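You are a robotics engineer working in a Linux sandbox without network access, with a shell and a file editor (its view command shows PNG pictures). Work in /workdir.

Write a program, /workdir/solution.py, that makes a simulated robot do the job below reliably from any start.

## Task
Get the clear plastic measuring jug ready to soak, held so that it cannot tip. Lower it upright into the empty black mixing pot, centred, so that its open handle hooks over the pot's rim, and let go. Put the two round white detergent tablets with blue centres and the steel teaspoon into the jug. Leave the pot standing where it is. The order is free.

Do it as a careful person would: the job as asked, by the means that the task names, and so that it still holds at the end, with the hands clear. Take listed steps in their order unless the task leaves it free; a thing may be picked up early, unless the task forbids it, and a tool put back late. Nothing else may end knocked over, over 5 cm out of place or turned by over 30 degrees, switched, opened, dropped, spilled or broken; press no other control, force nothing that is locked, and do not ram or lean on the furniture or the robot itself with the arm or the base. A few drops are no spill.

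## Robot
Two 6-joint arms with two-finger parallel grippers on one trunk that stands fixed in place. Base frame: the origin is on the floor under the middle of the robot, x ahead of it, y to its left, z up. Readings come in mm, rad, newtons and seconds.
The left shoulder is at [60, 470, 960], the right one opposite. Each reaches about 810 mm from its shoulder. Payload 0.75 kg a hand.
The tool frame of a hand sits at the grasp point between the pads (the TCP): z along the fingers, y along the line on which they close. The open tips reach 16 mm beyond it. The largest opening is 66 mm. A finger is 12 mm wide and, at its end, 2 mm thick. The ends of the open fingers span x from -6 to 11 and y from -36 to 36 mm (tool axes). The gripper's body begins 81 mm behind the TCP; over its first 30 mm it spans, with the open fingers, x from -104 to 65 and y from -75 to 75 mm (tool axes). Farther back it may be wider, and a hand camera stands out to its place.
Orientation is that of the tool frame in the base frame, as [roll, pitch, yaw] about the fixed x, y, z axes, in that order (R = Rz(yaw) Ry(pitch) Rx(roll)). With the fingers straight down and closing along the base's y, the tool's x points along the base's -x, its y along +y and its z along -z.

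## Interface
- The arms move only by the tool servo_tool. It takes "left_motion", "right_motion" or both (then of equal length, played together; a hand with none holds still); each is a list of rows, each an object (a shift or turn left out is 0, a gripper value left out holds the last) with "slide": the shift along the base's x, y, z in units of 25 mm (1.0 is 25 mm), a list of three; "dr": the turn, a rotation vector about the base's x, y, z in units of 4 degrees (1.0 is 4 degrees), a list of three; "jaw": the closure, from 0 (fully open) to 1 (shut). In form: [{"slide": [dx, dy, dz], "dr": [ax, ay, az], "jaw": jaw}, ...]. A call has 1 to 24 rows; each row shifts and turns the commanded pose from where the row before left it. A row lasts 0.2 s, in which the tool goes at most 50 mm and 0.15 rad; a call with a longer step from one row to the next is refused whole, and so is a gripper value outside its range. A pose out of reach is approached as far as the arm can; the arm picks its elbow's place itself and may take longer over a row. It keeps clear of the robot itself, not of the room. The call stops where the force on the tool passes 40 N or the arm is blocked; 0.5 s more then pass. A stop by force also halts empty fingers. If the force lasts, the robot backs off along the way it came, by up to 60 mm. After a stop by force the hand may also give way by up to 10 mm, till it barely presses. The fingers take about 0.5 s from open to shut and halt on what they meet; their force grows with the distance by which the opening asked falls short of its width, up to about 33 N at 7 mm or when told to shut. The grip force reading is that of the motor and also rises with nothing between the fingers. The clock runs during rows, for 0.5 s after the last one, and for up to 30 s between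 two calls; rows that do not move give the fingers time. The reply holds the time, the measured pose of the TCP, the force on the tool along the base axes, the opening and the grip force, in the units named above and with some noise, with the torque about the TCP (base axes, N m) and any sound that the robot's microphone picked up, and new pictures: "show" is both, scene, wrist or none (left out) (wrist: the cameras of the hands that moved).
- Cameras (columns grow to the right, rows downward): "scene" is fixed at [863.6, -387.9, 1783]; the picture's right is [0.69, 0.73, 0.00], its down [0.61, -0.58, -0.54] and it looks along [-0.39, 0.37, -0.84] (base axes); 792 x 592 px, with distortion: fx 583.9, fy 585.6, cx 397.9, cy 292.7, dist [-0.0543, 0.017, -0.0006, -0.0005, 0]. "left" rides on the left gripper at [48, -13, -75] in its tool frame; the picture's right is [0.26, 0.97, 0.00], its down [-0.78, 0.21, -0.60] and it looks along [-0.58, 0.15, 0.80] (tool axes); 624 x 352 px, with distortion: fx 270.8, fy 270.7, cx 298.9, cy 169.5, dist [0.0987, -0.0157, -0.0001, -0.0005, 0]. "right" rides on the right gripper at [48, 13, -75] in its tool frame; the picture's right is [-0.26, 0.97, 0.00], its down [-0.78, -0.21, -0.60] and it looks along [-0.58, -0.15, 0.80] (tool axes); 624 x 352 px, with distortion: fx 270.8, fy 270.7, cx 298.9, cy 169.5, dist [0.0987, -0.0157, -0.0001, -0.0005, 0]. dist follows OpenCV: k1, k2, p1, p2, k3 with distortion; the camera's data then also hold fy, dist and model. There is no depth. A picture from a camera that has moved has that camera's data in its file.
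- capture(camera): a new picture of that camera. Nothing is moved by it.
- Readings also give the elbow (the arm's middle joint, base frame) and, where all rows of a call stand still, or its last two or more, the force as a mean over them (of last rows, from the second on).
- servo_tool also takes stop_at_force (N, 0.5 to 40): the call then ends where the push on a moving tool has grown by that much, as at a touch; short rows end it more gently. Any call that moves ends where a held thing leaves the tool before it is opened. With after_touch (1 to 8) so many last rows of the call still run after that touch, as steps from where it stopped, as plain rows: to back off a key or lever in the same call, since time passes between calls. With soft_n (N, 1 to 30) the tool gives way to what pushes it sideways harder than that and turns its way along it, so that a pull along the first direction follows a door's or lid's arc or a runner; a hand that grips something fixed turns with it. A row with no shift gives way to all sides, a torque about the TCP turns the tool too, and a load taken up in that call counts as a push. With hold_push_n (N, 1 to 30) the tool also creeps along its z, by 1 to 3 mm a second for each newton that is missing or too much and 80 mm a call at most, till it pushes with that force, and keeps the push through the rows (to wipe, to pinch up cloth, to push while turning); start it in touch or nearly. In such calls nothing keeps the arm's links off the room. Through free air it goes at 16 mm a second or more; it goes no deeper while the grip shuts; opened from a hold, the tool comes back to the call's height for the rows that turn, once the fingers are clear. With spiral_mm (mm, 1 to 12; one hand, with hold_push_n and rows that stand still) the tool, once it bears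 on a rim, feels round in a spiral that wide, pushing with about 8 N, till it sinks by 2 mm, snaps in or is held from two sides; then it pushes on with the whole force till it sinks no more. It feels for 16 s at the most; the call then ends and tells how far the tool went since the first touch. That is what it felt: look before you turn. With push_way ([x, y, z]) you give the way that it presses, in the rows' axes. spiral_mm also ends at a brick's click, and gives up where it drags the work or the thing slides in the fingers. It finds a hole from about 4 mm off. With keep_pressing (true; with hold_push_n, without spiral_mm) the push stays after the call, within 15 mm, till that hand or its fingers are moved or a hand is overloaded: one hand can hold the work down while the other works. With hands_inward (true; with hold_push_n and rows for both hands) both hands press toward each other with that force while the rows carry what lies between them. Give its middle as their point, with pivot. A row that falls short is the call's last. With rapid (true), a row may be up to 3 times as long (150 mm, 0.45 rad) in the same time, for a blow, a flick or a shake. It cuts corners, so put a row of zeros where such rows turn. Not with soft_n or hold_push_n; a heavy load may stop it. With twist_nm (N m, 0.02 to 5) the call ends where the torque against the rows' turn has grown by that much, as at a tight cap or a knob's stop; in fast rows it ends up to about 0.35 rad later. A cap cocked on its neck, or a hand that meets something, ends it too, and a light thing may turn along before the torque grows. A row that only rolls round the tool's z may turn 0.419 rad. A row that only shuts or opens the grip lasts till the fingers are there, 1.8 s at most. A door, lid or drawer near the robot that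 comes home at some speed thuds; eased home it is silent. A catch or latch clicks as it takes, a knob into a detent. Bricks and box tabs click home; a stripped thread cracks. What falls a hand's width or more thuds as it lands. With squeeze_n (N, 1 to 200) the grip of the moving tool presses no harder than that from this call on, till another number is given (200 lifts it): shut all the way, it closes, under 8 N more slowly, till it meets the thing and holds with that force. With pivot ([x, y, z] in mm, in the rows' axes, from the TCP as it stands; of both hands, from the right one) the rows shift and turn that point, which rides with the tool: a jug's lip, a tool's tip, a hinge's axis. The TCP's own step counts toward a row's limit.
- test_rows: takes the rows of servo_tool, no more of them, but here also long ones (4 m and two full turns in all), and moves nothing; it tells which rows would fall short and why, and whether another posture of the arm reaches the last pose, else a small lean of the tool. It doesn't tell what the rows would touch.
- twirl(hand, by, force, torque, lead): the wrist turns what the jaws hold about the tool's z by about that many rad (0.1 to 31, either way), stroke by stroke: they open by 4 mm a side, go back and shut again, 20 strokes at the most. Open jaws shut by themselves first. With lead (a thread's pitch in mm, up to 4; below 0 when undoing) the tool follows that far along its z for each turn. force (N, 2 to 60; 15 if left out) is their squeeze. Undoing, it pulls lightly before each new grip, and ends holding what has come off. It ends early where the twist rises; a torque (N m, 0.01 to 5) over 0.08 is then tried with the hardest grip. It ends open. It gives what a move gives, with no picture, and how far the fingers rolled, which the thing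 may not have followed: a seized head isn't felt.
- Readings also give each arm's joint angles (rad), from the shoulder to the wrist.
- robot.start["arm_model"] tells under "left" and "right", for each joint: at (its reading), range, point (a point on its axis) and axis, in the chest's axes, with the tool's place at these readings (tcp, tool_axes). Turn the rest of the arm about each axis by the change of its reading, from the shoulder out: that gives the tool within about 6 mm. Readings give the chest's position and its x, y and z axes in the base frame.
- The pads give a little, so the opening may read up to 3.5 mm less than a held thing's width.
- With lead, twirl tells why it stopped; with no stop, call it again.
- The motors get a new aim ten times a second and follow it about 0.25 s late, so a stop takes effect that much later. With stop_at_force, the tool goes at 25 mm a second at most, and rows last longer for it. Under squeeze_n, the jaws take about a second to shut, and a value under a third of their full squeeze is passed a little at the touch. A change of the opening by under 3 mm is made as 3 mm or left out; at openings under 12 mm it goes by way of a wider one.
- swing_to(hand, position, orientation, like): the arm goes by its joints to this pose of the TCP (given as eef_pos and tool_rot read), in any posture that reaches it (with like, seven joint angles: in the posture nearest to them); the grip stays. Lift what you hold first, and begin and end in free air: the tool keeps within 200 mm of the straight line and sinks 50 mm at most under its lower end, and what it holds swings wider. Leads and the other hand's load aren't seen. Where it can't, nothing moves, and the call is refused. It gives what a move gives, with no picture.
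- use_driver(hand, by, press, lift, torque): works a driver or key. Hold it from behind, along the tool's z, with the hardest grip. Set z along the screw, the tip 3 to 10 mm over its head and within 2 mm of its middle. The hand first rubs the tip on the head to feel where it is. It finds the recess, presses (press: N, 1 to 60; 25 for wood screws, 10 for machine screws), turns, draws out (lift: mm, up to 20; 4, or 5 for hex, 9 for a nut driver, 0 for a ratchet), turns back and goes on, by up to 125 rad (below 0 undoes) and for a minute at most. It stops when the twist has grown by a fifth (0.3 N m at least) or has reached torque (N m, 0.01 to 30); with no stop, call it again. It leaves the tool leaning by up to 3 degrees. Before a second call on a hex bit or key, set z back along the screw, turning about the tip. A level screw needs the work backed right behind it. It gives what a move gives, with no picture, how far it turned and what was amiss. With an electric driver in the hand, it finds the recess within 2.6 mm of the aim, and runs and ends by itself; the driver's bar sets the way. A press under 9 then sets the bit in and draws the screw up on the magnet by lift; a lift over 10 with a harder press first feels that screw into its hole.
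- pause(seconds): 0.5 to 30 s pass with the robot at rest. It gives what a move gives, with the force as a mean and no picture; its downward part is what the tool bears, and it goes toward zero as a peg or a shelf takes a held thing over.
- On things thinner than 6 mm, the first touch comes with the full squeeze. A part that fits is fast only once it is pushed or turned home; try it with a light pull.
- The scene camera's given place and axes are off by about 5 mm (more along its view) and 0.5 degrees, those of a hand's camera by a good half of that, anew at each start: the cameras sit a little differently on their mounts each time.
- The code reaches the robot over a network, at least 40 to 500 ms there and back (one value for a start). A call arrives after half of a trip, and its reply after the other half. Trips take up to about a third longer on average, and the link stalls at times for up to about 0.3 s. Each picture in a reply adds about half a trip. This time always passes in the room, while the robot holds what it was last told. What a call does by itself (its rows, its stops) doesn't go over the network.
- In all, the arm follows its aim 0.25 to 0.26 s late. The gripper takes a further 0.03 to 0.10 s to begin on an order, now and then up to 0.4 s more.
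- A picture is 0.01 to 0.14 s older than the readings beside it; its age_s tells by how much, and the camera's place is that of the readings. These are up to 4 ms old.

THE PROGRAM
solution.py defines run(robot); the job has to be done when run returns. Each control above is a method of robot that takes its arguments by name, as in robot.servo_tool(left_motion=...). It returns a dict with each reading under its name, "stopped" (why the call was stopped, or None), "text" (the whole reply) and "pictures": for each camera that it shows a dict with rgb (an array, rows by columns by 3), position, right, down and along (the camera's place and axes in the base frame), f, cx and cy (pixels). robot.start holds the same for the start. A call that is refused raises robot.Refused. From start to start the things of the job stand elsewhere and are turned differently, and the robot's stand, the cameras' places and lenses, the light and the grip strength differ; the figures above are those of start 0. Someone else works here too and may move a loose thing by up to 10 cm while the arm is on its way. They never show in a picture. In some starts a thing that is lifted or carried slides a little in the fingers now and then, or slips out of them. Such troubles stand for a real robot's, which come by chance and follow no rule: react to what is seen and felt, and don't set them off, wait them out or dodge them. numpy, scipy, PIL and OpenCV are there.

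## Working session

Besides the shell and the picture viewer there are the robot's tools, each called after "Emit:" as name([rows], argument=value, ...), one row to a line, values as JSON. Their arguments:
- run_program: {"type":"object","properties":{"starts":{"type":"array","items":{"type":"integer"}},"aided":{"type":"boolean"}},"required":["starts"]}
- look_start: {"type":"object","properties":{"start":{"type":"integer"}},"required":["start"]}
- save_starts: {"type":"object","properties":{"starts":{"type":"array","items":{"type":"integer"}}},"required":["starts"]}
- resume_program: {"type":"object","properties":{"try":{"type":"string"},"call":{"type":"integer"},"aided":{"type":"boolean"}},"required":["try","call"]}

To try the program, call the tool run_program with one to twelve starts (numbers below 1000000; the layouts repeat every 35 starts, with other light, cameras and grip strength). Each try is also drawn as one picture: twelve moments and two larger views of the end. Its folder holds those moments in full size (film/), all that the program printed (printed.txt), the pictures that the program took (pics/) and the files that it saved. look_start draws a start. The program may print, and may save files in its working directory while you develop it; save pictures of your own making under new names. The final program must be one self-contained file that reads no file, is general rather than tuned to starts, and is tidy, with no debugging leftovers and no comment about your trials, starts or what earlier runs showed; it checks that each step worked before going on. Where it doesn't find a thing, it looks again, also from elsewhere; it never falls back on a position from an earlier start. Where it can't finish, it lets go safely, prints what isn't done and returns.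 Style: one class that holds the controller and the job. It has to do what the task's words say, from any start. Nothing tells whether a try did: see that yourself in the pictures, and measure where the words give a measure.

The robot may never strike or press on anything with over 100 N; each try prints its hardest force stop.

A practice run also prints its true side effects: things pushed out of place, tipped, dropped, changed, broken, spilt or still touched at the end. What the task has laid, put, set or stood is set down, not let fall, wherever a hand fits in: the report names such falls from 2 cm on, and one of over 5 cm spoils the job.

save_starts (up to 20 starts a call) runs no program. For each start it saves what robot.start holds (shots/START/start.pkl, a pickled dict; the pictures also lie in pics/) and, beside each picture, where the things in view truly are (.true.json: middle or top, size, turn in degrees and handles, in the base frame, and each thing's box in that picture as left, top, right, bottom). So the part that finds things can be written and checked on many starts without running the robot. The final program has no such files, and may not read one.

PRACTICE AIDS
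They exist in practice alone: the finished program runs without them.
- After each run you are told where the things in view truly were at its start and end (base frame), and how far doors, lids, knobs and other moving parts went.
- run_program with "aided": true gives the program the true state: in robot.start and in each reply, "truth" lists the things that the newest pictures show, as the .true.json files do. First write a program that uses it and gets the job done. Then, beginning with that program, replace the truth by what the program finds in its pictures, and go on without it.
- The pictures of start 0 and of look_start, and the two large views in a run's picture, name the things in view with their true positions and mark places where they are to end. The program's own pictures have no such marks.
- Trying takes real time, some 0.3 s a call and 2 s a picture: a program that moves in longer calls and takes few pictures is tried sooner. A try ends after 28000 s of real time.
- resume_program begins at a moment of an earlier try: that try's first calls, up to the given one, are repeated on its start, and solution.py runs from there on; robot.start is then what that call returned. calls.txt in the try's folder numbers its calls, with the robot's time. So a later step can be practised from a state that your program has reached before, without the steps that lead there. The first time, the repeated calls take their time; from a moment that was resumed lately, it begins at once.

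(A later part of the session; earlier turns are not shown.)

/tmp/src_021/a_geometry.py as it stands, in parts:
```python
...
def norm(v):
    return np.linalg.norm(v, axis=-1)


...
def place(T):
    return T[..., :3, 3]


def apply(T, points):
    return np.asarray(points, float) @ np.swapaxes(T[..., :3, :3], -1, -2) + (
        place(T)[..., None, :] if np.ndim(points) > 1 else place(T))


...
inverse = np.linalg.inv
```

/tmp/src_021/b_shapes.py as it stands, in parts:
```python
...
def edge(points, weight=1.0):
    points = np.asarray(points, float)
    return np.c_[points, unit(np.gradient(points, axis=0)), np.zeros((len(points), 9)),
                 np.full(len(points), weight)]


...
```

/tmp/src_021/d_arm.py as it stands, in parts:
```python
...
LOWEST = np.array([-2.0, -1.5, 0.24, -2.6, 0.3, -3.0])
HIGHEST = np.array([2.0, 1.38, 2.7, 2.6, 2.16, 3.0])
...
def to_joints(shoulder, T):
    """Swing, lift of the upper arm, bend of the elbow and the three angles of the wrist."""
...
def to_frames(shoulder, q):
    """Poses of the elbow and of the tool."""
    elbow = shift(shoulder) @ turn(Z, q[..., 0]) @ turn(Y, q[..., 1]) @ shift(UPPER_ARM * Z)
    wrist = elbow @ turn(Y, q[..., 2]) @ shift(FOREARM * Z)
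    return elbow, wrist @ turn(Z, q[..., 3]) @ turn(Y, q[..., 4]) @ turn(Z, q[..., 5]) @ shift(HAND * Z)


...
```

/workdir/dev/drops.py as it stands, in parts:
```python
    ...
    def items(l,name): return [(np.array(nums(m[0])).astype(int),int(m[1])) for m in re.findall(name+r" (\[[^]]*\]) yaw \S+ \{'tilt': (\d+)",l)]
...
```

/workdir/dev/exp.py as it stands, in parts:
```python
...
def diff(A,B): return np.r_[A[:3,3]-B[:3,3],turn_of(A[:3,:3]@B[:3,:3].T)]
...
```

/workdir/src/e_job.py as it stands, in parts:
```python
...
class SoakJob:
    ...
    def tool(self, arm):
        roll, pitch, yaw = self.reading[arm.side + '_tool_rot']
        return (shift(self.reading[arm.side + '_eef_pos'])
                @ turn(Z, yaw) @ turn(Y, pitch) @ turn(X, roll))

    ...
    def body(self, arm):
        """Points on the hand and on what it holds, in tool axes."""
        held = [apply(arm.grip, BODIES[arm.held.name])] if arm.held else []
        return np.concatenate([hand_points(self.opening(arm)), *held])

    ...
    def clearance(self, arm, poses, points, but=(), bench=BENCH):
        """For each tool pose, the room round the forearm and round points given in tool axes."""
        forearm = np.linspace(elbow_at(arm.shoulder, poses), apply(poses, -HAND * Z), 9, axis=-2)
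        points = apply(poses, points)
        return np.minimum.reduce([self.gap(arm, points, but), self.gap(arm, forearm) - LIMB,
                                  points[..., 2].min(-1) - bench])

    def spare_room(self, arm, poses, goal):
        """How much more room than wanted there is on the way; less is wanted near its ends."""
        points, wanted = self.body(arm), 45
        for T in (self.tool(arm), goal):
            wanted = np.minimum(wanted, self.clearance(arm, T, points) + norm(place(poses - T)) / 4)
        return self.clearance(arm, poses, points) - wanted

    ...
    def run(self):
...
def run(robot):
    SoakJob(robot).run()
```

```bash
cd /workdir && cat src/b_shapes.py src/c_vision.py
```

```text
# ---------------------------------------------------------------- shapes
# An outline is a table of rows: point, direction, two half axes of the section round the point
# (zero for a sharp edge), the way that it faces (zero if seen from all sides) and a weight.

def edge(points, weight=1.0):
    points = np.asarray(points, float)
    return np.c_[points, unit(np.gradient(points, axis=0)), np.zeros((len(points), 9)),
                 np.full(len(points), weight)]


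def circle(count):
    a = (np.arange(count) + 0.5) * 2 * np.pi / count
    return np.c_[np.cos(a), np.sin(a), 0 * a]


def loop(points, weight=1.0):
    return edge(np.r_[points[-1:], points, points[:1]], weight)[1:-1]


def ring(radius, height, count, weight=1.0, solid=False):
    rows = loop(circle(count) * radius + height * Z, weight)
    rows[:, 12:15] = circle(count) * solid
    return rows


def tube(points, wide, thick):
    """Both flanks of a rod whose middle line lies in the x-z plane."""
    rows = edge(points)
    rows[:, 6:9] = np.reshape(wide, (-1, 1)) * Y
    rows[:, 9:12] = np.reshape(thick, (-1, 1)) * np.cross(rows[:, 3:6], Y)
    other = rows.copy()
    other[:, 3:6] *= -1
    return np.r_[rows, other]


def cone(low, high, count):
    """Flanks of a cone between two pairs of radius and height."""
    radius, height = np.linspace(low, high, count).T
    return tube(np.outer(height, Z), radius, radius)


def jug_rim(spout=11.8):
    """The jug stands on its origin, with the spout toward -x and the handle toward +x."""
    off = np.abs(heading(-circle(56)))[:, None]
    bulge = spout * np.clip(1 - (np.hypot(off, 0.08) - 0.08) / 0.66, 0, 1) ** 2.3
    return ring(58.9 + bulge, JUG_HEIGHT, 56)


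def jug_wall(low):
    """The jug's outline from this height up to near its rim."""
    flanks = cone(*((49.9 + 0.067 * z, z) for z in (max(low, 8), 118)), 10)
    return flanks if low > 0 else np.r_[ring(48.6, 1, 32), flanks]


def pot_outline(density):
    return np.r_[ring(78.4, POT_HEIGHT, 20 * density), ring(71.2, POT_HEIGHT, 20 * density),
                 ring(60.6, 0, 18 * density, solid=True), cone((61.8, 10), (74.5, 115), 5 * density)]


def spoon_middle(x):
    """The middle line of the spoon, whose bowl lies toward +x."""
    z = np.interp(x, [-70, -52, -38, -15, 10, 24, 30], [4.3, 1.5, 2.6, 8, 11.8, 11, 8])
    return np.stack([x, 0 * x, z], -1)


def spoon_outline():
    c = circle(30)
    bowl = loop(np.c_[47.4 + 21.8 * c[:, 0], 14.5 * c[:, 1] * (1 - 0.09 * c[:, 0]), [8.2] * 30])
    x = np.linspace(-67, 19, 18)
    return np.r_[bowl[c[:, 0] > -0.98], edge([[-70, y, 4.3] for y in (-2, 0, 2)]),
                 tube(spoon_middle(x), np.interp(x, [-66, -45, -15, 10], [5, 4.4, 2.5, 1.4]), 1)]


def finger_outline(opening):
    along = np.linspace(0.06, 0.7, 10)[:, None]
    front, back = np.array([8, 0, 16.2]), np.array([-1.4, 0, 16.2])
    lines = [(front + 3.1 * Y) * (1 - along) + along * [19.7, 26, -40],
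             back * (1 - along) + along * [-21.9, 5.7, -40],
             front + (back - front) * np.linspace(0.2, 0.8, 6)[:, None]]
    return np.concatenate([edge((line + opening / 2 * Y) * [1, side, 1])
                           for line in lines for side in (-1, 1)])


JUG_HEIGHT, POT_HEIGHT = 145.0, 135.0
HANDLE = np.array([[x, 0, 132] for x in (63, 68, 74, 79)]
                  + [[84, 0, 131], [90.5, 0, 127], [94.4, 0, 120]]
                  + [[95, 0, z] for z in np.linspace(113, 37, 8)])
HANDLED = ('jug', 'spoon')                   # the things whose turn can be seen
ROUND_JUG = np.r_[jug_rim(0), jug_wall(0)]
JUG_TOP = np.r_[jug_rim(), tube(HANDLE, 10.4, 4.8)]
PLAIN_TABLET = np.r_[ring(19.4, 15, 32), ring(19, 2, 32, 0.6, solid=True),
                     cone((19.5, 5), (19.5, 11), 3)]
OUTLINES = {
    'jug': np.r_[JUG_TOP, jug_wall(0)],
    'pot': pot_outline(2),
    'tablet': np.r_[PLAIN_TABLET, ring(8.2, 16.6, 24)],
    'spoon': spoon_outline(),
}


def jug_outside(height):
    """What shows of the jug's outline when its base is at this height in the pot."""
    return np.r_[JUG_TOP, jug_wall(min(POT_HEIGHT - height - 16 * (height < 120), 100))]


# ---------------------------------------------------------------- pictures

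DIRECTIONS = 12
CLEAR = {'jug': 0.53, 'pot': 0.53, 'tablet': 0.6, 'spoon': 0.6}    # least quality of a new find
FAINT = {'jug': 0.45, 'pot': 0.47, 'tablet': 0.5, 'spoon': 0.44}   # and of a thing found again


def make_view(picture):
    """A picture with its camera; `free` marks the pixels that may be used."""
    u, _, vt = np.linalg.svd(np.array([picture[k] for k in ('right', 'down', 'along')], float).T)
    rgb = np.asarray(picture['rgb'])
    light = np.log(rgb.astype(np.float32) + 40)
    free = np.zeros(rgb.shape[:2], np.uint8)
    free[4:-4, 4:-4] = 1
    return SimpleNamespace(
        eye=np.array(picture['position'], float), axes=u @ vt, free=free, bright=rgb.max(2) > 90,
        focal=np.array([picture['f'], picture.get('fy', picture['f'])], float),
        centre=np.array([picture['cx'], picture['cy']], float),
        radial=np.array(picture.get('dist', np.zeros(5)), float)[[0, 1, 4]],
        tones=np.dstack([light @ np.float32([0.3, 0.5, 0.2]), light[..., 2] - light[..., 0]]))


def find_edges(view):
    """Adds maps of how much each pixel is a step or a line, one map for each direction."""
    y, x = np.mgrid[-8:9, -8:9]
    energy = []
    for a in np.arange(DIRECTIONS) * np.pi / DIRECTIONS:
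        along, across = x * np.cos(a) + y * np.sin(a), y * np.cos(a) - x * np.sin(a)
        bell = np.exp(-0.5 * (along / 2.8) ** 2 - 0.5 * (across / 1.1) ** 2)
        step, line = bell * across, bell * (across ** 2 - np.average(across ** 2, weights=bell))
        energy.append(sum(cv2.filter2D(view.tones, -1, np.float32(k / np.linalg.norm(k))) ** 2
                          for k in (step, line)))
    energy = np.array(energy)
    lit = (view.free > 0) & view.bright
    plain = lit if lit.sum() > 2000 else view.free > 0
    grain = np.percentile(energy[:, plain][:, ::7], 30, axis=(0, 1))
    energy = energy @ np.float32(1 / (grain + 1e-6))
    view.edges = energy / (cv2.dilate(energy.max(0), np.ones((5, 5), np.uint8)) + 40) * view.free
    usual = cv2.blur(view.edges.mean(0), (11, 11))
    view.contrast = np.array([cv2.GaussianBlur(e, (0, 0), 1) - usual for e in view.edges]) * view.free
    return view


def project(view, points):
    x, y, depth = np.moveaxis((points - view.eye) @ view.axes, -1, 0)
    depth = np.maximum(depth, 1.0)
    r = np.minimum((x * x + y * y) / (depth * depth), 2.5)
    k1, k2, k3 = view.radial
    scale = (1 + r * (k1 + r * (k2 + r * k3))) / depth
    return np.stack([x * scale, y * scale], -1) * view.focal + view.centre


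def pixels(view, uv):
    """Row and column of the nearest pixels."""
    rows, columns = view.free.shape
    return (np.clip(uv[..., 1] + 0.5, 0, rows - 1).astype(int),
            np.clip(uv[..., 0] + 0.5, 0, columns - 1).astype(int))


def hide(view, corners):
    """Leaves out the part of the picture that a convex body covers."""
    share = np.linspace(0, 1, 8)[:, None, None, None]
    points = (corners[:, None] * share + corners * (1 - share)).reshape(-1, 3)
    points = points[(points - view.eye) @ view.axes[:, 2] > 8]
    if len(points):
        hull = cv2.convexHull(np.int32(np.clip(project(view, points), -9000, 9000)))
        cv2.fillConvexPoly(view.free, hull, 0)
        cv2.polylines(view.free, [hull], True, 0, 11)


def trace(view, outline, T):
    """The outline as the view sees it at T: points, normals in the picture, maps and weights."""
    middle, way, wide, thick, facing, weight = np.split(outline, [3, 6, 9, 12, 15], axis=1)
    eye = apply(inverse(T), view.eye)
    points = middle
    for _ in range(3):
        side = np.cross(way, unit(points - eye))
        a, b = dot(wide, side), dot(thick, side)
        points = middle + (wide * a + thick * b) / (np.hypot(a, b) + 1e-9)
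    faces_us = dot(facing, unit(eye - points)) >= 0.1 * dot(facing, facing)
    crosswise = norm(np.cross(way, unit(eye - middle))) > np.where(norm(wide) > 20, 0.5, 0.3)
    run = unit(project(view, apply(T, points + way)) - project(view, apply(T, points)))
    layer = np.rint(heading(run) * DIRECTIONS / np.pi).astype(int) % DIRECTIONS
    return apply(T, points), run[:, ::-1] * [-1, 1], layer, (weight * faces_us)[:, 0] * crosswise


def support(view, outline, T, nudges):
    """How well the picture's edges bear out the outline, for many poses near T."""
    points, _, layer, weight = trace(view, outline, T)
    moved = apply(nudged(shift(place(T)), nudges), points[weight > 0] - place(T))
    contrast = view.contrast[(layer[weight > 0], *pixels(view, project(view, moved)))]
    return contrast @ weight[weight > 0] / (weight.sum() + 1e-9)


def fit(views, outline, prior, spread, start):
    """Pulls an outline onto the edges. Gives its pose and the share of it that lies on edges."""
    T = start
    for reach in (2.5, 2, 2, 1.4, 1.4, 1, 1, 1, 1):
        stiffness = np.diag((spread + 1e-6) ** -2.0)
        pull = stiffness @ difference(prior, T)
        borne = seen = whole = 0.0
        for view in views:
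            points, normal, layer, weight = trace(view, outline, T)
            uv = project(view, points)
            whole += weight.sum()
            weight = weight * view.free[pixels(view, uv)]
            seen += weight.sum()
            steps = np.linspace(-3, 3, 13 + 2 * int(4 * reach)) * reach
            u, v = np.float32(uv[:, None] + steps[:, None] * normal[:, None]).transpose(2, 0, 1)
            rows, columns = view.free.shape
            strength = cv2.remap(view.edges.reshape(-1, columns), u,
                                 np.clip(v, 0, rows - 1) + np.float32(layer[:, None] * rows),
                                 cv2.INTER_LINEAR) ** 2 * np.exp(-0.5 * (steps / reach) ** 2)
            total = strength.sum(1) * (steps[1] - steps[0])
            weight = weight * total / (total + 0.25)
            borne += weight.sum()
            gap = strength @ steps / (strength.sum(1) + 1e-9)
            slope = np.hstack([10 * dot(project(view, points + 0.1 * e) - uv, normal)
                               for e in (X, Y, Z)])
            slope = np.c_[slope, np.cross(points - place(T), slope)]
            weighted = slope.T * weight / (2 * reach) ** 2
            stiffness, pull = stiffness + weighted @ slope, pull + 1.5 * weighted @ gap
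        T = nudged(T, np.linalg.solve(stiffness, pull))
    return T, borne / max(seen, 0.35 * whole, 1e-9)


def track(views, outline, prior, spread):
    """The best fit near the prior pose; spread holds six standard deviations."""
    spread = np.array(spread, float)
    middle = shift(outline[:, :3].mean(0))
    outline = np.c_[outline[:, :3] - place(middle), outline[:, 3:]]
    prior = prior @ middle
    draw = np.random.default_rng(0).normal
    nudges = draw(size=(5000, 6)) * spread
    for narrowing in (0.35, 0.15, 0.07, 0.03):
        merit = np.mean([support(view, outline, prior, nudges) for view in views], 0)
        merit -= 0.002 * norm(nudges / (spread + 1e-9)) ** 2
        best = nudges[np.argsort(-merit)[:40]]
        nudges = np.r_[best, np.repeat(best, 40, 0) + draw(size=(1600, 6)) * spread * narrowing]
    T, quality = max((fit(views, outline, prior, spread, nudged(prior, d))
                      for d in best[[0, 8, 30]]), key=lambda result: result[1])
    return T @ inverse(middle), quality


def peaks(score, count, apart):
    """Indices of the highest local maxima of a map."""
    top = np.argwhere(score == cv2.dilate(score, np.ones((apart, apart), np.uint8)))
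    return top[np.argsort(-score[tuple(top.T)])[:count]]


def tall_spots(view, outline):
    """Likely poses on the bench for a tall round thing."""
    step, tile = 4, 20
    xs, ys = (np.arange(low, high, step * tile) + step * tile / 2 for low, high in WORKSPACE)
    offsets = (np.arange(tile) - tile / 2) * step
    nudges = np.c_[grid(offsets, offsets), np.zeros((tile * tile, 4))]
    score = np.block([[support(view, outline, shift([x, y, BENCH]), nudges).reshape(tile, tile)
                       for y in ys] for x in xs])
    return [shift([*(np.min(WORKSPACE, 1) + step * index), BENCH]) for index in peaks(score, 4, 9)]


def flat_spots(view, name):
    """Likely poses for a tablet or the spoon, from small patches that stand out from the wood."""
    step = 2
    points = np.dstack(np.meshgrid(*(np.arange(low, high, step) for low, high in WORKSPACE),
                                   BENCH + (15 if name == 'tablet' else 7), indexing='ij'))
    where = pixels(view, project(view, points))
    free = view.free[where] > 0
    light, blue = np.moveaxis(cv2.GaussianBlur(view.tones, (0, 0), 0.7)[where], -1, 0)
    disc = cv2.getStructuringElement(cv2.MORPH_ELLIPSE, (29, 29))
    paler = cv2.morphologyEx(np.where(free, blue, blue.max()), cv2.MORPH_TOPHAT, disc) * free
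    if name == 'tablet':
        return [shift([*points[i, j, :2], BENCH]) for i, j in peaks(cv2.GaussianBlur(paler, (0, 0), 5), 14, 11)]
    darker = cv2.morphologyEx(np.where(free, light, light.min()), cv2.MORPH_BLACKHAT, disc) * free
    wood = blue - paler < np.percentile(blue[free], 10) + 0.13 if free.any() else free
    odd = np.clip(darker / 0.3 + paler / 0.15 - 0.2, 0, 1)
    bowl, handle = cv2.GaussianBlur(odd, (0, 0), 4), cv2.dilate(odd, np.ones((3, 3), np.uint8)) * wood
    spots = np.argwhere(bowl[::2, ::2] > 0.5) * 2
    turns = turn(Z, np.arange(0, 360, 4) * DEG)

    def mean(image, xs, ys):
        offsets = np.rint(apply(turns, grid(xs, ys, [0]))[..., :2] / step).astype(int) + 80
        padded = np.pad(image, 80)
        return sum(padded[spots[:, :1] + o[:, 0], spots[:, 1:] + o[:, 1]]
                   for o in offsets.swapaxes(0, 1)) / offsets.shape[1]

    along = np.arange(-110, -30, 12)
    merit = (np.minimum(mean(handle, along, [0]), mean(odd, [-12, 0, 12], [-7, 0, 7]))
             - mean(odd, along, [-14, 14]) - 0.3 * mean(odd, [-128, 33], [0]))
    score, yaw = np.zeros_like(odd), np.zeros(odd.shape, int)
    score[tuple(spots.T)], yaw[tuple(spots.T)] = merit.max(1), merit.argmax(1)
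    return [shift([*points[i, j, :2], BENCH]) @ turns[yaw[i, j]] @ shift(-47 * X)
            for i, j in peaks(score, 4, 15) if score[i, j] > 0.25]


def looks_like(view, name, T, if_hidden=False):
    """Whether the colours at T suit the thing: white for a tablet, shiny grey for the spoon."""
    def tones(points):
        where = pixels(view, project(view, apply(T, points)))
        return view.tones[where][view.free[where] > 0]

    c = circle(16)
    if name == 'tablet':
        inner, outer = tones(np.r_[12 * c, 15 * c] + 15 * Z), tones(34 * c)
    elif name == 'spoon':
        inner = tones(np.r_[c * [8, 5, 0], c * [16, 10, 0]] + [47, 0, 8])
        outer = tones(c * [90, 30, 0])
    else:
        return True
    if len(inner) < 12 or len(outer) < 3:
        return if_hidden
    paler = np.median(inner[:, 1]) - np.percentile(outer[:, 1], 25)
    if name == 'tablet':
        return paler > 0.12 and np.median(inner[:, 0]) > np.median(outer[:, 0]) + 0.05
    return 0.03 < paler < 0.28 and np.ptp(inner[:, 0]) > 0.35


def found(name, outline, T, quality):
    return SimpleNamespace(name=name, outline=outline, pose=T, quality=quality)


def clearest_first(things):
    return sorted((thing for thing in things if thing.quality > CLEAR[thing.name]),
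                  key=lambda thing: -thing.quality)


def search(view, name, last=None):
    """The things of this name that stand on the bench. Less proof will do where one was last."""
    outline = OUTLINES[name]
    if name in ('jug', 'pot'):
        spots = tall_spots(view, ROUND_JUG if name == 'jug' else outline)
    else:
        spots = flat_spots(view, name)
    yaws = {'jug': np.arange(0, 360, 6), 'spoon': np.arange(-6, 7, 2)}.get(name, np.zeros(1)) * DEG
    nudges = np.c_[grid(*[np.arange(-8, 9, 2)] * 2), np.zeros((81, 4))]
    spread = np.array([6, 6, 4, 0.01, 0.01, 0.03 * (name in HANDLED)])
    things = []
    for spot, outline in itertools.product(spots, [outline] + [PLAIN_TABLET] * (name == 'tablet')):
        poses = spot @ turn(Z, yaws)
        merit = np.array([support(view, outline, T, nudges) for T in poses])
        i, j = np.unravel_index(merit.argmax(), merit.shape)
        start = nudged(poses[i], nudges[j])
        T, quality = fit([view], outline, start, spread, start)
        quality += 0.08 * (last is not None and norm(place(T - last)) < 35)
        quality -= 0.1 * (outline is PLAIN_TABLET)
        if looks_like(view, name, T):
            things.append(found(name, outline, levelled(T), quality))
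    return clearest_first(things)


def search_pot(view, pot, seat):
    """The jug, if it is seen in the pot: where it was let go, else however deep and straight."""
    points, _, _, weight = trace(view, pot_outline(16), pot)
    drawn = np.zeros_like(view.free)
    drawn[pixels(view, project(view, points[weight > 0]))] = 1
    free = view.free * (1 - cv2.dilate(drawn, np.ones((4, 4), np.uint8)))
    view = SimpleNamespace(**{**vars(view), 'free': free, 'contrast': view.contrast * free})
    if seat is not None:
        outline = jug_outside(place(seat)[2])
        quality = track([view], outline, pot @ seat, [2, 2, 2, 0.01, 0.01, 0.03])[1]
        if quality > FAINT['jug']:
            return [found('jug', outline, pot @ seat, 1.0)]
    nudges = np.c_[grid(*[np.arange(-9, 10, 3)] * 3), np.zeros((343, 3))]
    things = []
    for height, askew in ((27, 0.03), (30, 0.1), (55, 0.12), (85, 0.12)):
        outline = jug_outside(height)
        poses = pot @ turn(Z, np.arange(0, 360, 6) * DEG) @ shift([4, 0, height])
        likeliest = max(poses, key=lambda T: support(view, outline, T, nudges).max())
        T, quality = track([view], outline, likeliest, [5, 5, 8, askew, askew, 0.06])
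        base = place(inverse(pot) @ T)
        if norm(base[:2]) < 22 and base[2] > 14:
            things.append(found('jug', outline, T, quality - askew / 2))
    return clearest_first(things)
```

```bash
cd /workdir && cat dev/fake.py && cat dev/drop.py && cat dev/debug.py && cat dev/drops.py
```

```text
"""kinematic fake robot with truth vision: checks planners + true clearances. usage: fake.py a b [seed]"""
import sys,time,pickle,json,glob
exec(''.join(open(f).read() for f in sorted(glob.glob('/workdir/src/[a-e]_*.py'))))
np.set_printoptions(precision=1,suppress=True,linewidth=200)
SAG=np.zeros(6); FRICTION=np.zeros(6)
def truth(t):
    a=t['yaw']*DEG; c=np.array(t['centre'][:2]+[860.])
    if 'jug' in t['name']: c-=14*np.array([np.cos(a),np.sin(a),0])
    return shift(c)@turn(Z,a*('jug' in t['name'] or 'spoon' in t['name']))
def tilt(T): return np.degrees(np.arccos(min(1,-T[2,2])))
def box_gap(P,B,half):
    d=np.abs(apply(inverse(B),P))-half; return (norm(np.maximum(d,0))+np.minimum(d.max(-1),0)).min()
class Fake(SoakJob):
    def __init__(s,i,seed=None):
        st=pickle.load(open(f'/workdir/shots/{i}/start.pkl','rb')); tt=json.load(open(f'/workdir/shots/{i}/pics/000_scene.true.json'))['things']
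        super().__init__(SimpleNamespace(start=st,Refused=KeyError)); s.reading=dict(st,text=''); s.out=''; s.worst={}; s.phase=''
        s.world=[found(n,OUTLINES[n],truth(t),1) for n in('pot','jug','tablet','spoon') for t in tt if n in t['name'] and 'size' in t]
        c=next(t for t in tt if 'tablet' in t['name'] and t.get('yaw')==45); s.box=(shift([c['centre'][0]+297,c['centre'][1]+240,935.])@turn(Z,45*DEG),np.array([182,138,75]))
        if seed is not None:
            r=np.random.default_rng(seed*100+i)
            for _ in range(200):
                th=s.world[r.integers(len(s.world))]; a=r.uniform(0,6.28); T=shift(r.uniform(40,100)*np.array([np.cos(a),np.sin(a),0]))@th.pose
                P=np.concatenate([apply(T,circle(8)*rad+x*X+5*Z) for x,rad,h in DRUMS[th.name]]); s.things=s.world
                q=apply(inverse(s.box[0]),P) if s.box else None
                if s.gap(s.arms[0],P,[th])>12 and (not s.box or (box_gap(P,*s.box)>15 and s.on_bench(P))): th.pose=T; s.out+=f'[{th.name}>{place(T)[:2].round()}] '; break
    def on_bench(s,P):
        q=apply(inverse(s.box[0]),P); return (q[:,0]>-568).all() and (q[:,1]<435).all()
    def send(s,arm,rows,**o):
        T=s.tool(arm)
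        for r in rows:
            if 'jaw' in r:
                w=66*(1-r['jaw']); s.reading[arm.side+'_width']=w if w>0 else {'jug':3.8,'tablet':38.,'spoon':5.}[s.target.name]
            if 'slide' in r:
                T=nudged(T,np.r_[np.array(r['slide'])*25,np.array(r['dr'])*4*DEG])
                hp=hand_points(s.opening(arm)); skip=[t for t in s.things if t is getattr(s,'target',None) or (s.phase=='in' and t.name in('jug','pot'))]
                g={'things':s.clearance(arm,T,hp,skip,bench=0),'slack':100*slack(arm.shoulder,T),'bend':100*to_joints(arm.shoulder,T)[2],'body-bench':apply(T,hp[hp[:,2]<-50])[:,2].min()-860}
                if s.box: g['carcass']=box_gap(apply(T,s.body(arm)),*s.box)
                for k,v in g.items():
                    if sys._getframe(3).f_code.co_name!='park' and v<s.worst.get(k,(1e9,))[0]: s.worst[k]=(v,sys._getframe(2).f_code.co_name+'/'+sys._getframe(3).f_code.co_name+'/'+getattr(getattr(s,'target',None),'name',''))
        s.reading[arm.side+'_eef_pos']=place(T); s.reading[arm.side+'_tool_rot']=Rotation.from_matrix(T[:3,:3]).as_euler('xyz')
    def look(s,v=None): return None
    def survey(s,needed):
        for a in s.arms: s.park(a); a.pot=None
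        s.things=[t for t in s.world if not getattr(t,'gone',0)]; jug,pot=s.thing('jug'),s.thing('pot'); s.target=None; s.pot_afar=pot.pose
        if norm(place(jug.pose-pot.pose))<50: s.seat=inverse(pot.pose)@jug.pose
    def refind(s,view,thing,prior,off,askew): return thing.pose
    def refind_stack(s,view,off,askew): return s.thing('pot').pose,1
    def look_at_load(s,arm): return None
    def jug_from_pot(s,c,e,off): return e
    def feel_down(s,arm,goal,h,l,f): s.glide(arm,shift((-10 if h<0 else 0)*Z)@goal,5,2)
    def size_up(s,arm,thing,g): s.target=thing; super().size_up(arm,thing,g)
    def grip(s,arm,thing,g):
        super().grip(arm,thing,g); s.out+=f"| {thing.name[:3]} {arm.side[0]} t{tilt(g):.0f}"+(f" c{np.degrees(np.arcsin(abs(g[2,1]))):.0f}" if thing.name=='spoon' else '')+' '
    def put_in_jug(s,arm): s.phase='in'; super().put_in_jug(arm); s.phase=''
    def let_go(s,arm):
        if arm.held and arm.held.name!='jug' and s.phase: arm.held.gone=1; s.out+=f"low{apply(s.tool(arm)@arm.grip,BODIES[arm.held.name])[:,2].min()-place(s.thing('jug').pose)[2]:.0f} "
        super().let_go(arm)
if __name__=='__main__':
  import builtins
  for i in range(int(sys.argv[1]),int(sys.argv[2])):
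    t0=time.time(); j=Fake(i,int(sys.argv[3]) if len(sys.argv)>3 else None); msgs=[]
    print=lambda *a: msgs.append(' '.join(map(str,a)))
    j.run(); lim={'bend':62,'things':12,'slack':-1,'body-bench':12,'carcass':30}
    builtins.print(f'{i:2d}',j.out,*[f'!{k} {v:.0f} {w}' for k,(v,w) in j.worst.items() if v<lim[k]],*{m for m in msgs if 'Done' not in m},'' if j.box else 'nobox',flush=True)

# ======== DEV ONLY: lets things fall on purpose, to practise the recovery
_rng = np.random.default_rng()
_drops = {'tablet': 3, 'spoon': 2}
_travel0, _send0 = SoakJob.travel, SoakJob.send
def _travel(self, arm, goal):
    _S.armed = bool(arm.held and _drops.get(arm.held.name, 0) > 0 and place(goal)[2] > 1000)
    try: return _travel0(self, arm, goal)
    finally: _S.armed = False
def _send(self, arm, rows, **k):
    if getattr(_S, 'armed', False) and len(rows) > 4:
        _S.armed = False; _drops[arm.held.name] -= 1
        n = int(_rng.integers(2, max(int(0.8 * len(rows)), 3)))
        rows = [dict(r) for r in rows[:n + 1]]; rows[n]['jaw'] = 1 - (self.opening(arm) + 14) / 66
        rows[n].setdefault('slide', [0, 0, 0])
        _send0(self, arm, rows + [{}, {}], **k)
        _log('DROPPED', arm.held.name, _p(self.tool(arm)))
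        arm.drag = np.zeros(6); arm.aim = self.aim_for(arm, self.joints(arm))
        return 'dropped on purpose'
    return _send0(self, arm, rows, **k)
SoakJob.travel, SoakJob.send = _travel, _send


# ======== DEV ONLY
import time as _time, os as _os, pickle as _pickle, traceback as _tb
np.set_printoptions(precision=1, suppress=True, linewidth=200)
_S = SimpleNamespace(n=0, job=None, depth=0, calls=0, pics=0, last=None)
_LOG = open('log.txt', 'w')
def _p(T):
    r = Rotation.from_matrix(T[:3, :3]).as_euler('xyz', degrees=True)
    return f'[{T[0,3]:.1f} {T[1,3]:.1f} {T[2,3]:.1f} | {r[0]:.1f} {r[1]:.1f} {r[2]:.1f}]'
def _log(*a):
    t = _S.job.reading['t'] if _S.job and 't' in _S.job.reading else 0
    print(f'{t:6.1f} c{_S.calls:<3d}' + '  ' * _S.depth, *a, flush=True, file=_LOG)
_make_view = make_view
def make_view(picture):
    v = _make_view(picture); v.rgb = np.asarray(picture['rgb']); v.no = _S.calls; v.drawn = None
    return v
def _draw(v, outline, T, col):
    k = 2
    if v.drawn is None:
        im = (255 * (v.rgb[..., ::-1] / 255.) ** 0.7).astype(np.uint8); im[v.free == 0] //= 2
        v.drawn = cv2.resize(im, None, fx=k, fy=k, interpolation=cv2.INTER_CUBIC)
    P, _, _, w = trace(v, outline, T)
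    for a, b in project(v, P[w > 0]):
        if abs(a) < 4000 and abs(b) < 4000:
            cv2.circle(v.drawn, (int((a + .5) * k * 16 - 8), int((b + .5) * k * 16 - 8)), 22, col, -1, cv2.LINE_AA, 4)
    cv2.imwrite(f'd{v.no:03d}.jpg', v.drawn)
_track = track
def track(views, outline, prior, spread, *a, **k):
    T, q = _track(views, outline, prior, spread, *a, **k)
    name = next((n for n, o in OUTLINES.items() if o is outline), f'o{len(outline)}')
    d = difference(T, prior)
    _log(f'track {name} d{views[0].no:03d} q={q:.2f} {_p(T)} moved {d[:3]} {d[3:]/DEG}')
    for v in views:
        _draw(v, outline, prior, (0, 0, 255)); _draw(v, outline, T, (0, 255, 0))
    _S.n += 1
    _pickle.dump(([{k: getattr(v, k) for k in ('eye', 'axes', 'free', 'rgb', 'focal', 'centre', 'radial')} for v in views], name, outline, prior, spread, T, q), open(f't{views[0].no:03d}_{_S.n}_{name}.pkl', 'wb')) if _KEEP else None
    return T, q
_KEEP = True
class _Spy:
    def __init__(s, robot): s.r = robot; s.start = robot.start; s.Refused = robot.Refused
    def __getattr__(s, n):
        f = getattr(s.r, n)
        def g(*a, **k):
            _S.calls += 1
            r = f(*a, **k)
            if r.get('stopped'): _log('STOPPED', r['stopped'])
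            odd = [l for l in r.get('text', '').split('\n') if l.strip() and not l.startswith(('t:', 'left_', 'right_', 'chest', 'truth', 'left joints allow', 'right joints allow', 'stops so far', 'stopped in'))]
            if odd and n != 'capture': _log('TEXT', str(odd)[:300])
            if 'truth' in r: _S.last = r['truth']
            return r
        return g
def _truth():
    if _S.last is None: return
    ts = _S.last['things'] if isinstance(_S.last, dict) else _S.last
    _log('   TRUTH', '; '.join(f"{t['name'].split()[-1]} {np.array(t['centre'])} yaw {t.get('yaw')} {({k: v for k, v in t.items() if 'tilt' in k or 'tip' in k})}" for t in ts if 'centre' in t and any(n in t['name'] for n in OUTLINES)))
    _S.last = None
def _wrap(name, after=None):
    f = getattr(SoakJob, name)
    def g(self, *a, **k):
        _S.job = self
        _log('>', name, *[getattr(x, 'side', None) or getattr(x, 'name', None) or (_p(x) if getattr(x, 'shape', 0) == (4, 4) else x if isinstance(x, (int, float, str, dict)) else '') for x in a])
        _S.depth += 1; t0 = _time.process_time()
        try:
            r = f(self, *a, **k)
            if after: after(self, r, *a)
            return r
        finally:
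            _S.depth -= 1
    setattr(SoakJob, name, g)
def _arrived(self, r, arm, goal, *a):
    d = difference(self.tool(arm), goal)
    _log(f'at {d[:3]} {d[3:]/DEG} lag {np.r_[arm.trail[:3],arm.trail[3:]/DEG]} F {np.array(self.reading[arm.side+"_force"])} w {self.opening(arm)}')
_AFTER = dict(glide=_arrived, travel=_arrived, feel_down=_arrived,
    set_fingers=lambda s, r, arm, *a: _log('width', s.opening(arm), 'grip', s.reading[arm.side + '_grasp_force']),
    survey=lambda s, r, *a: [_log(t.name, _p(t.pose)) for t in s.things] + [_log('seat', s.seat is not None and _p(s.seat))],
    look=lambda s, r, *a: _truth(),
    jug_from_pot=lambda s, r, *a: _log('=> jug in pot', _p(r)))
for _n in ('glide travel feel_down set_fingers survey look go_and_look size_up close_in grip let_go rise put_back make_safe plan_carry '
           'post_watcher jug_from_pot lower_jug seat_jug plan_loading pick_up put_in_jug look_into_jug look_at_load').split():
    if hasattr(SoakJob, _n): _wrap(_n, _AFTER.get(_n))
_print = print
def print(*a, **k):
    _print(*a, **k)
    if 'file' not in k: _log('PRINT', *a)
def run(robot):
    SoakJob(_Spy(robot)).run()
    _log('end; cpu', _time.process_time())
exec(open('/workdir/dev/common.py').read())
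for f in sorted(glob.glob('/workdir/runs/%s_start*/log.txt'%sys.argv[1])):
    L=open(f).read().split('\n'); print(f.split('/')[-2]); org=None
    def items(l,name): return [(np.array(nums(m[0])).astype(int),int(m[1])) for m in re.findall(name+r" (\[[^]]*\]) yaw \S+ \{'tilt': (\d+)",l)]
    for i,l in enumerate(L):
        if 'TRUTH' in l and org is None:
            org=[np.array(nums(m)) for m in re.findall(r'tablet (\[[^]]*\]) yaw 45.0',l)][0]; pot=items(l,'pot')[0][0]
            uv=lambda p:(apply(inverse(shift([org[0]+297,org[1]+240,0])@turn(Z,45*DEG)),np.r_[p[:2],0])[:2]*[1,-1]+[568,435]).astype(int)
            print('  pot',pot[:2],'edge dist',uv(pot))
        if 'DROPPED' in l or ('STOPPED' in l and 'left the tool' in l):
            name=l.split('DROPPED ')[1].split()[0] if 'DROPPED' in l else '(?:tablet|spoon)'
            p=np.array(nums(l[l.index('['):])[:3]) if 'DROPPED' in l else np.zeros(3)
            t=next((x for x in L[i:] if 'TRUTH' in x),'')
            print('  ',l.split()[1],name[:3],p.astype(int),'edge',uv(p),'->',*[f'{a}t{b}' for a,b in items(t,name)])
```

```bash
cd /workdir && cat > dev/froute.py <<'EOF'
"""route statistics with the fake robot. usage: froute.py a b [seed]"""
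import sys
src=open('/workdir/dev/fake.py').read().split("if __name__")[0]
exec(src)
import builtins
class F2(Fake):
    def routes(s,arm,goal):
        for k,r in enumerate(super().routes(arm,goal)):
            s.k=k; yield r
    def travel(s,arm,goal):
        s.rec=[] if arm.held else None
        t0=time.process_time()
        super().travel(arm,goal)
        if s.rec:
            T=np.array(s.rec); P=place(T@arm.grip); q=apply(inverse(s.box[0]),P); edge=np.minimum(q[:,0]+568,435-q[:,1])
            J=to_joints(arm.shoulder,T)
            s.out+=f"<r{s.k} n{len(T)} z{P[:,2].max():.0f}/{P[-1,2]:.0f} e{edge.min():.0f}/{min(edge[0],edge[-1]):.0f} dq{np.abs(np.diff(J,axis=0)).sum(0).max():.1f}/{np.abs(J[-1]-J[0]).max():.1f} {time.process_time()-t0:.1f}s> "
        s.rec=None
    def send(s,arm,rows,**o):
        for r in rows:
            super().send(arm,[r],**o)
            if getattr(s,'rec',None) is not None: s.rec.append(s.tool(arm))
for i in range(int(sys.argv[1]),int(sys.argv[2])):
    j=F2(i,int(sys.argv[3]) if len(sys.argv)>3 else None); msgs=[]
    print=lambda *a: msgs.append(' '.join(map(str,a)))
    j.run(); lim={'bend':62,'things':12,'slack':-1,'body-bench':12,'carcass':30}
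    import re
    builtins.print(f'{i:2d}',*re.findall('<.*?>',j.out),*[f'!{k} {v:.0f}' for k,(v,w) in j.worst.items() if v<lim[k]],*{m for m in msgs if 'Done' not in m},flush=True)
EOF
(OMP_NUM_THREADS=1 python3 dev/froute.py 0 18 > /tmp/f0.txt 2>&1 &  OMP_NUM_THREADS=1 python3 dev/froute.py 18 35 > /tmp/f1.txt 2>&1; wait); cat /tmp/f0.txt /tmp/f1.txt
```

```text
 0 <r0 n14 z1092/1068 e62/73 dq0.5/0.4 0.1s> <r0 n16 z1090/1066 e68/68 dq0.7/0.7 0.1s> <r0 n22 z1142/1129 e55/65 dq1.2/1.2 0.1s> !bend 59
 1 <r0 n15 z1080/1062 e62/62 dq0.6/0.5 0.1s> <r0 n28 z1100/1075 e71/71 dq1.5/1.5 0.1s> <r0 n33 z1142/1116 e66/66 dq1.6/1.6 0.1s> !body-bench 11
 2 <r0 n14 z1093/1071 e18/22 dq0.7/0.4 0.1s> <r0 n15 z1083/1061 e85/85 dq0.6/0.4 0.1s> <r0 n35 z1133/1127 e63/63 dq2.3/2.2 0.1s> !bend 50
 3 <r0 n16 z1092/1069 e44/44 dq0.6/0.4 0.1s> <r0 n27 z1095/1079 e83/83 dq2.0/2.0 0.1s> <r0 n22 z1139/1128 e69/69 dq1.1/1.1 0.1s> !bend 47
 4 <r0 n14 z1087/1064 e110/125 dq0.6/0.3 0.1s> <r0 n15 z1081/1060 e123/123 dq0.5/0.4 0.1s> <r0 n22 z1142/1130 e63/63 dq1.0/1.0 0.1s>
 5 <r0 n16 z1093/1069 e26/44 dq0.7/0.4 0.1s> <r0 n14 z1086/1065 e74/74 dq0.8/0.7 0.1s> <r0 n28 z1128/1111 e76/76 dq1.5/1.3 0.1s> !things 7
 6 <r0 n15 z1091/1069 e79/79 dq0.6/0.4 0.1s> <r0 n17 z1081/1060 e85/85 dq0.6/0.4 0.1s> <r0 n23 z1144/1129 e76/76 dq1.1/1.1 0.1s> !bend 59
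 7 <r0 n14 z1091/1066 e45/55 dq0.7/0.6 0.1s> <r0 n14 z1080/1065 e82/82 dq0.7/0.7 0.1s> <r0 n33 z1142/1129 e78/78 dq2.1/2.0 0.1s>
 8 <r0 n15 z1093/1068 e18/18 dq0.6/0.4 0.1s> <r0 n14 z1080/1065 e75/75 dq0.7/0.6 0.1s> <r0 n18 z1127/1112 e63/63 dq0.8/0.8 0.1s> !bend 44 !body-bench 11
 9 <r0 n28 z1098/1078 e57/88 dq1.5/1.4 0.1s> <r14 n15 z1081/1066 e79/79 dq0.7/0.6 0.2s> <r0 n35 z1133/1125 e29/29 dq1.9/1.8 0.1s> !bend 49
10 <r0 n15 z1093/1072 e19/19 dq0.7/0.4 0.1s> <r0 n13 z1080/1065 e127/127 dq0.7/0.7 0.1s> <r0 n24 z1141/1130 e114/114 dq1.5/1.5 0.1s> !bend 43
11 <r0 n19 z1089/1073 e6/25 dq0.7/0.6 0.1s> <r14 n21 z1098/1074 e68/68 dq1.0/0.9 0.2s> <r0 n30 z1131/1116 e64/64 dq1.5/1.5 0.1s> !things 10
12 <r14 n21 z1088/1076 e0/0 dq1.0/0.9 0.2s> <r14 n17 z1088/1074 e82/82 dq0.8/0.8 0.2s> <r0 n29 z1130/1123 e35/35 dq3.3/3.3 0.1s> !things 12 !bend 51 !body-bench 10
13 <r0 n17 z1093/1070 e37/74 dq0.7/0.5 0.1s> <r0 n27 z1098/1076 e92/92 dq1.6/1.6 0.1s> <r0 n30 z1133/1120 e50/58 dq1.3/1.3 0.1s> !bend 58
14 <r0 n25 z1090/1077 e23/66 dq1.2/1.1 0.1s> <r0 n16 z1078/1066 e64/64 dq0.7/0.7 0.1s> <r0 n30 z1144/1125 e19/19 dq1.3/1.2 0.1s>
15 <r0 n13 z1089/1066 e60/60 dq0.7/0.4 0.1s> <r14 n15 z1080/1062 e107/107 dq0.6/0.5 0.2s> <r0 n23 z1142/1130 e26/26 dq1.1/1.0 0.1s> !bend 46
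16 <r0 n15 z1092/1069 e46/55 dq0.6/0.4 0.1s> <r0 n16 z1080/1063 e69/69 dq0.8/0.8 0.1s> <r0 n28 z1143/1124 e67/67 dq1.0/0.9 0.1s> !things 12 !bend 59
17 <r0 n30 z1100/1076 e50/97 dq1.8/1.7 0.1s> <r14 n17 z1081/1064 e84/84 dq0.7/0.6 0.2s> <r0 n36 z1144/1124 e68/72 dq2.1/2.1 0.1s> !bend 47
18 <r0 n18 z1080/1065 e62/62 dq0.8/0.6 0.1s> <r0 n26 z1100/1075 e130/130 dq1.5/1.5 0.1s> <r0 n32 z1144/1122 e128/128 dq1.7/1.7 0.1s> !bend 61
19 <r0 n14 z1090/1066 e75/89 dq0.5/0.5 0.1s> <r14 n14 z1081/1062 e88/88 dq0.6/0.5 0.2s> <r0 n28 z1132/1122 e28/46 dq1.3/1.1 0.1s> !bend 61
20 <r0 n27 z1090/1077 e24/56 dq1.4/1.3 0.1s> <r14 n15 z1081/1064 e67/67 dq0.7/0.6 0.2s> <r14 n33 z1150/1129 e53/73 dq2.2/1.3 0.2s> !bend 40
21 <r0 n14 z1091/1067 e55/86 dq0.6/0.3 0.1s> <r0 n29 z1095/1079 e96/96 dq2.3/2.3 0.1s> <r0 n21 z1140/1125 e74/74 dq1.1/1.1 0.1s> !bend 53
22 <r14 n17 z1084/1062 e111/134 dq1.3/1.3 0.2s> <r14 n14 z1086/1061 e134/134 dq0.6/0.4 0.2s> <r0 n22 z1140/1128 e126/129 dq1.1/1.1 0.1s> !things 9 !bend 47
23 <r14 n26 z1198/1067 e-103/50 dq1.4/0.3 0.2s> <r14 n14 z1080/1065 e86/86 dq0.7/0.7 0.2s> <r0 n37 z1133/1124 e59/67 dq2.2/2.2 0.1s>
24 <r0 n26 z1090/1075 e24/49 dq1.6/1.5 0.1s> <r14 n14 z1081/1066 e78/78 dq0.7/0.6 0.2s> <r0 n28 z1132/1124 e31/66 dq1.4/1.2 0.1s>
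25 <r13 n27 z1198/1070 e-132/43 dq1.6/0.4 0.2s> <r0 n16 z1081/1062 e95/95 dq0.6/0.5 0.1s> <r0 n27 z1145/1129 e72/72 dq1.8/1.8 0.1s> !bend 40
26 <r0 n15 z1093/1071 e34/34 dq0.7/0.4 0.1s> <r14 n34 z1114/1077 e108/120 dq2.6/2.3 0.2s> <r14 n32 z1205/1119 e-39/109 dq1.6/1.0 0.2s>
27 <r0 n18 z1087/1074 e62/65 dq0.7/0.7 0.1s> <r0 n21 z1098/1075 e65/65 dq1.0/1.0 0.1s> <r0 n20 z1130/1121 e56/60 dq1.0/1.0 0.1s> !bend 42
28 <r0 n31 z1100/1077 e40/68 dq2.0/1.8 0.1s> <r0 n14 z1081/1062 e107/107 dq0.6/0.5 0.1s> <r14 n36 z1238/1128 e-122/17 dq1.9/1.1 0.2s> !bend 57
29 <r0 n25 z1092/1075 e7/17 dq1.4/1.3 0.1s> <r0 n16 z1078/1066 e82/82 dq0.6/0.5 0.1s> <r0 n30 z1141/1122 e68/69 dq1.4/1.3 0.1s> !bend 58
30 <r0 n15 z1093/1072 e39/39 dq0.7/0.4 0.1s> <r0 n15 z1081/1060 e131/131 dq0.5/0.5 0.1s> <r0 n20 z1139/1124 e114/114 dq1.0/1.0 0.1s>
31 <r0 n30 z1098/1078 e70/109 dq1.9/1.7 0.1s> <r14 n43 z1176/1079 e46/106 dq2.4/2.0 0.3s> <r0 n28 z1135/1127 e36/36 dq2.2/2.1 0.1s>
32 <r0 n18 z1092/1071 e27/31 dq0.8/0.5 0.1s> <r0 n26 z1098/1076 e100/100 dq1.6/1.6 0.1s> <r11 n31 z1146/1120 e61/77 dq2.4/1.7 0.2s>
33 <r14 n32 z1098/1078 e57/118 dq1.8/1.5 0.3s> <r0 n14 z1081/1062 e114/114 dq0.6/0.5 0.1s> <r0 n36 z1133/1127 e33/33 dq2.3/2.2 0.1s> !bend 54
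34 <r0 n16 z1093/1071 e25/25 dq0.7/0.5 0.1s> <r0 n17 z1078/1064 e67/67 dq0.7/0.6 0.1s> <r0 n31 z1143/1124 e35/35 dq1.3/1.2 0.1s>
```

```bash
cd /workdir && cat > /tmp/fr2.py <<'EOF'
import sys
src=open('/workdir/dev/fake.py').read().split("if __name__")[0]
exec(src)
import builtins
class F2(Fake):
    def travel(s,arm,goal):
        if arm.held:
            res=[]
            for route in s.routes(arm,goal):
                q = to_joints(arm.shoulder, np.array([s.tool(arm), *route, goal]))
                q[1:-1] = np.clip(q[1:-1], LOWEST + 0.03, HIGHEST - 0.03)
                path = np.concatenate([np.linspace(a, b, 2 + int(12 * norm(b - a))) for a, b in zip(q, q[1:])])
                P=to_frames(arm.shoulder, path)[1]
                sp=s.spare_room(arm,P,goal); cl=s.clearance(arm,P,s.body(arm))
                res.append((sp.min(),cl,sp,P))
            if res[0][0]<-3:
                sp,cl,P=res[0][2],res[0][1],res[0][3]; k=sp.argmin()
                builtins.print('  ',arm.held.name,'low room',round(res[0][0]),'at',k,'/',len(sp),'cl there',round(cl[k]),'start',round(cl[0]),'min',round(cl.min()),'dz',round(P[k,2,3]-P[0,2,3]),'others',[round(r[0]) for r in res[1:]][::3])
        super().travel(arm,goal)
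for i in map(int,sys.argv[1:]):
    builtins.print(i); j=F2(i,None); print=lambda *a:None; j.run()
EOF
OMP_NUM_THREADS=1 python3 /tmp/fr2.py 9 11 12 20 22 23 25 26 28 31 32 33
```

```text
9
   tablet low room -4 at 2 / 46 cl there 38 start 32 min 28 dz 38 others [-54, -44, -25, -6, -7]
11
   tablet low room -5 at 2 / 46 cl there 40 start 36 min 28 dz 40 others [-61, -57, -36, -9, -11]
12
   tablet low room -8 at 4 / 54 cl there 37 start 36 min 28 dz 105 others [-71, -68, -52, -10, -12]
   tablet low room -9 at 4 / 51 cl there 36 start 36 min 28 dz 81 others [-53, -43, -28, -16, -19]
20
   tablet low room -5 at 2 / 46 cl there 40 start 36 min 28 dz 36 others [-52, -43, -26, -6, -7]
   spoon low room -4 at 2 / 65 cl there 33 start 29 min 28 dz 36 others [-44, -44, -32, -17, -4]
22
   tablet low room -4 at 3 / 52 cl there 41 start 31 min 28 dz 81 others [-69, -66, -47, -5, -7]
   tablet low room -4 at 1 / 46 cl there 25 start 24 min 24 dz 19 others [-56, -52, -32, -6, -6]
23
   tablet low room -7 at 2 / 46 cl there 38 start 38 min 28 dz 30 others [-59, -54, -33, -5, -5]
   tablet low room -15 at 5 / 49 cl there 22 start 15 min 15 dz 86 others [-62, -58, -31, -21, -26]
25
   tablet low room -4 at 1 / 45 cl there 39 start 39 min 28 dz 15 others [-61, -57, -34, -4, -3]
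26
   tablet low room -8 at 2 / 66 cl there 37 start 36 min 28 dz 40 others [-60, -57, -29, -8, -9]
   spoon low room -10 at 2 / 48 cl there 27 start 25 min 25 dz 49 others [-54, -52, -36, -13, -8]
28
   spoon low room -5 at 1 / 59 cl there 26 start 26 min 26 dz 21 others [-56, -52, -43, -25, -4]
31
   tablet low room -7 at 2 / 64 cl there 35 start 32 min 28 dz 36 others [-61, -55, -35, -7, -7]
32
   spoon low room -4 at 1 / 63 cl there 37 start 36 min 28 dz 20 others [-31, -21, -14, -4, -2]
33
   tablet low room -9 at 3 / 66 cl there 36 start 30 min 28 dz 81 others [-72, -68, -54, -11, -12]
```

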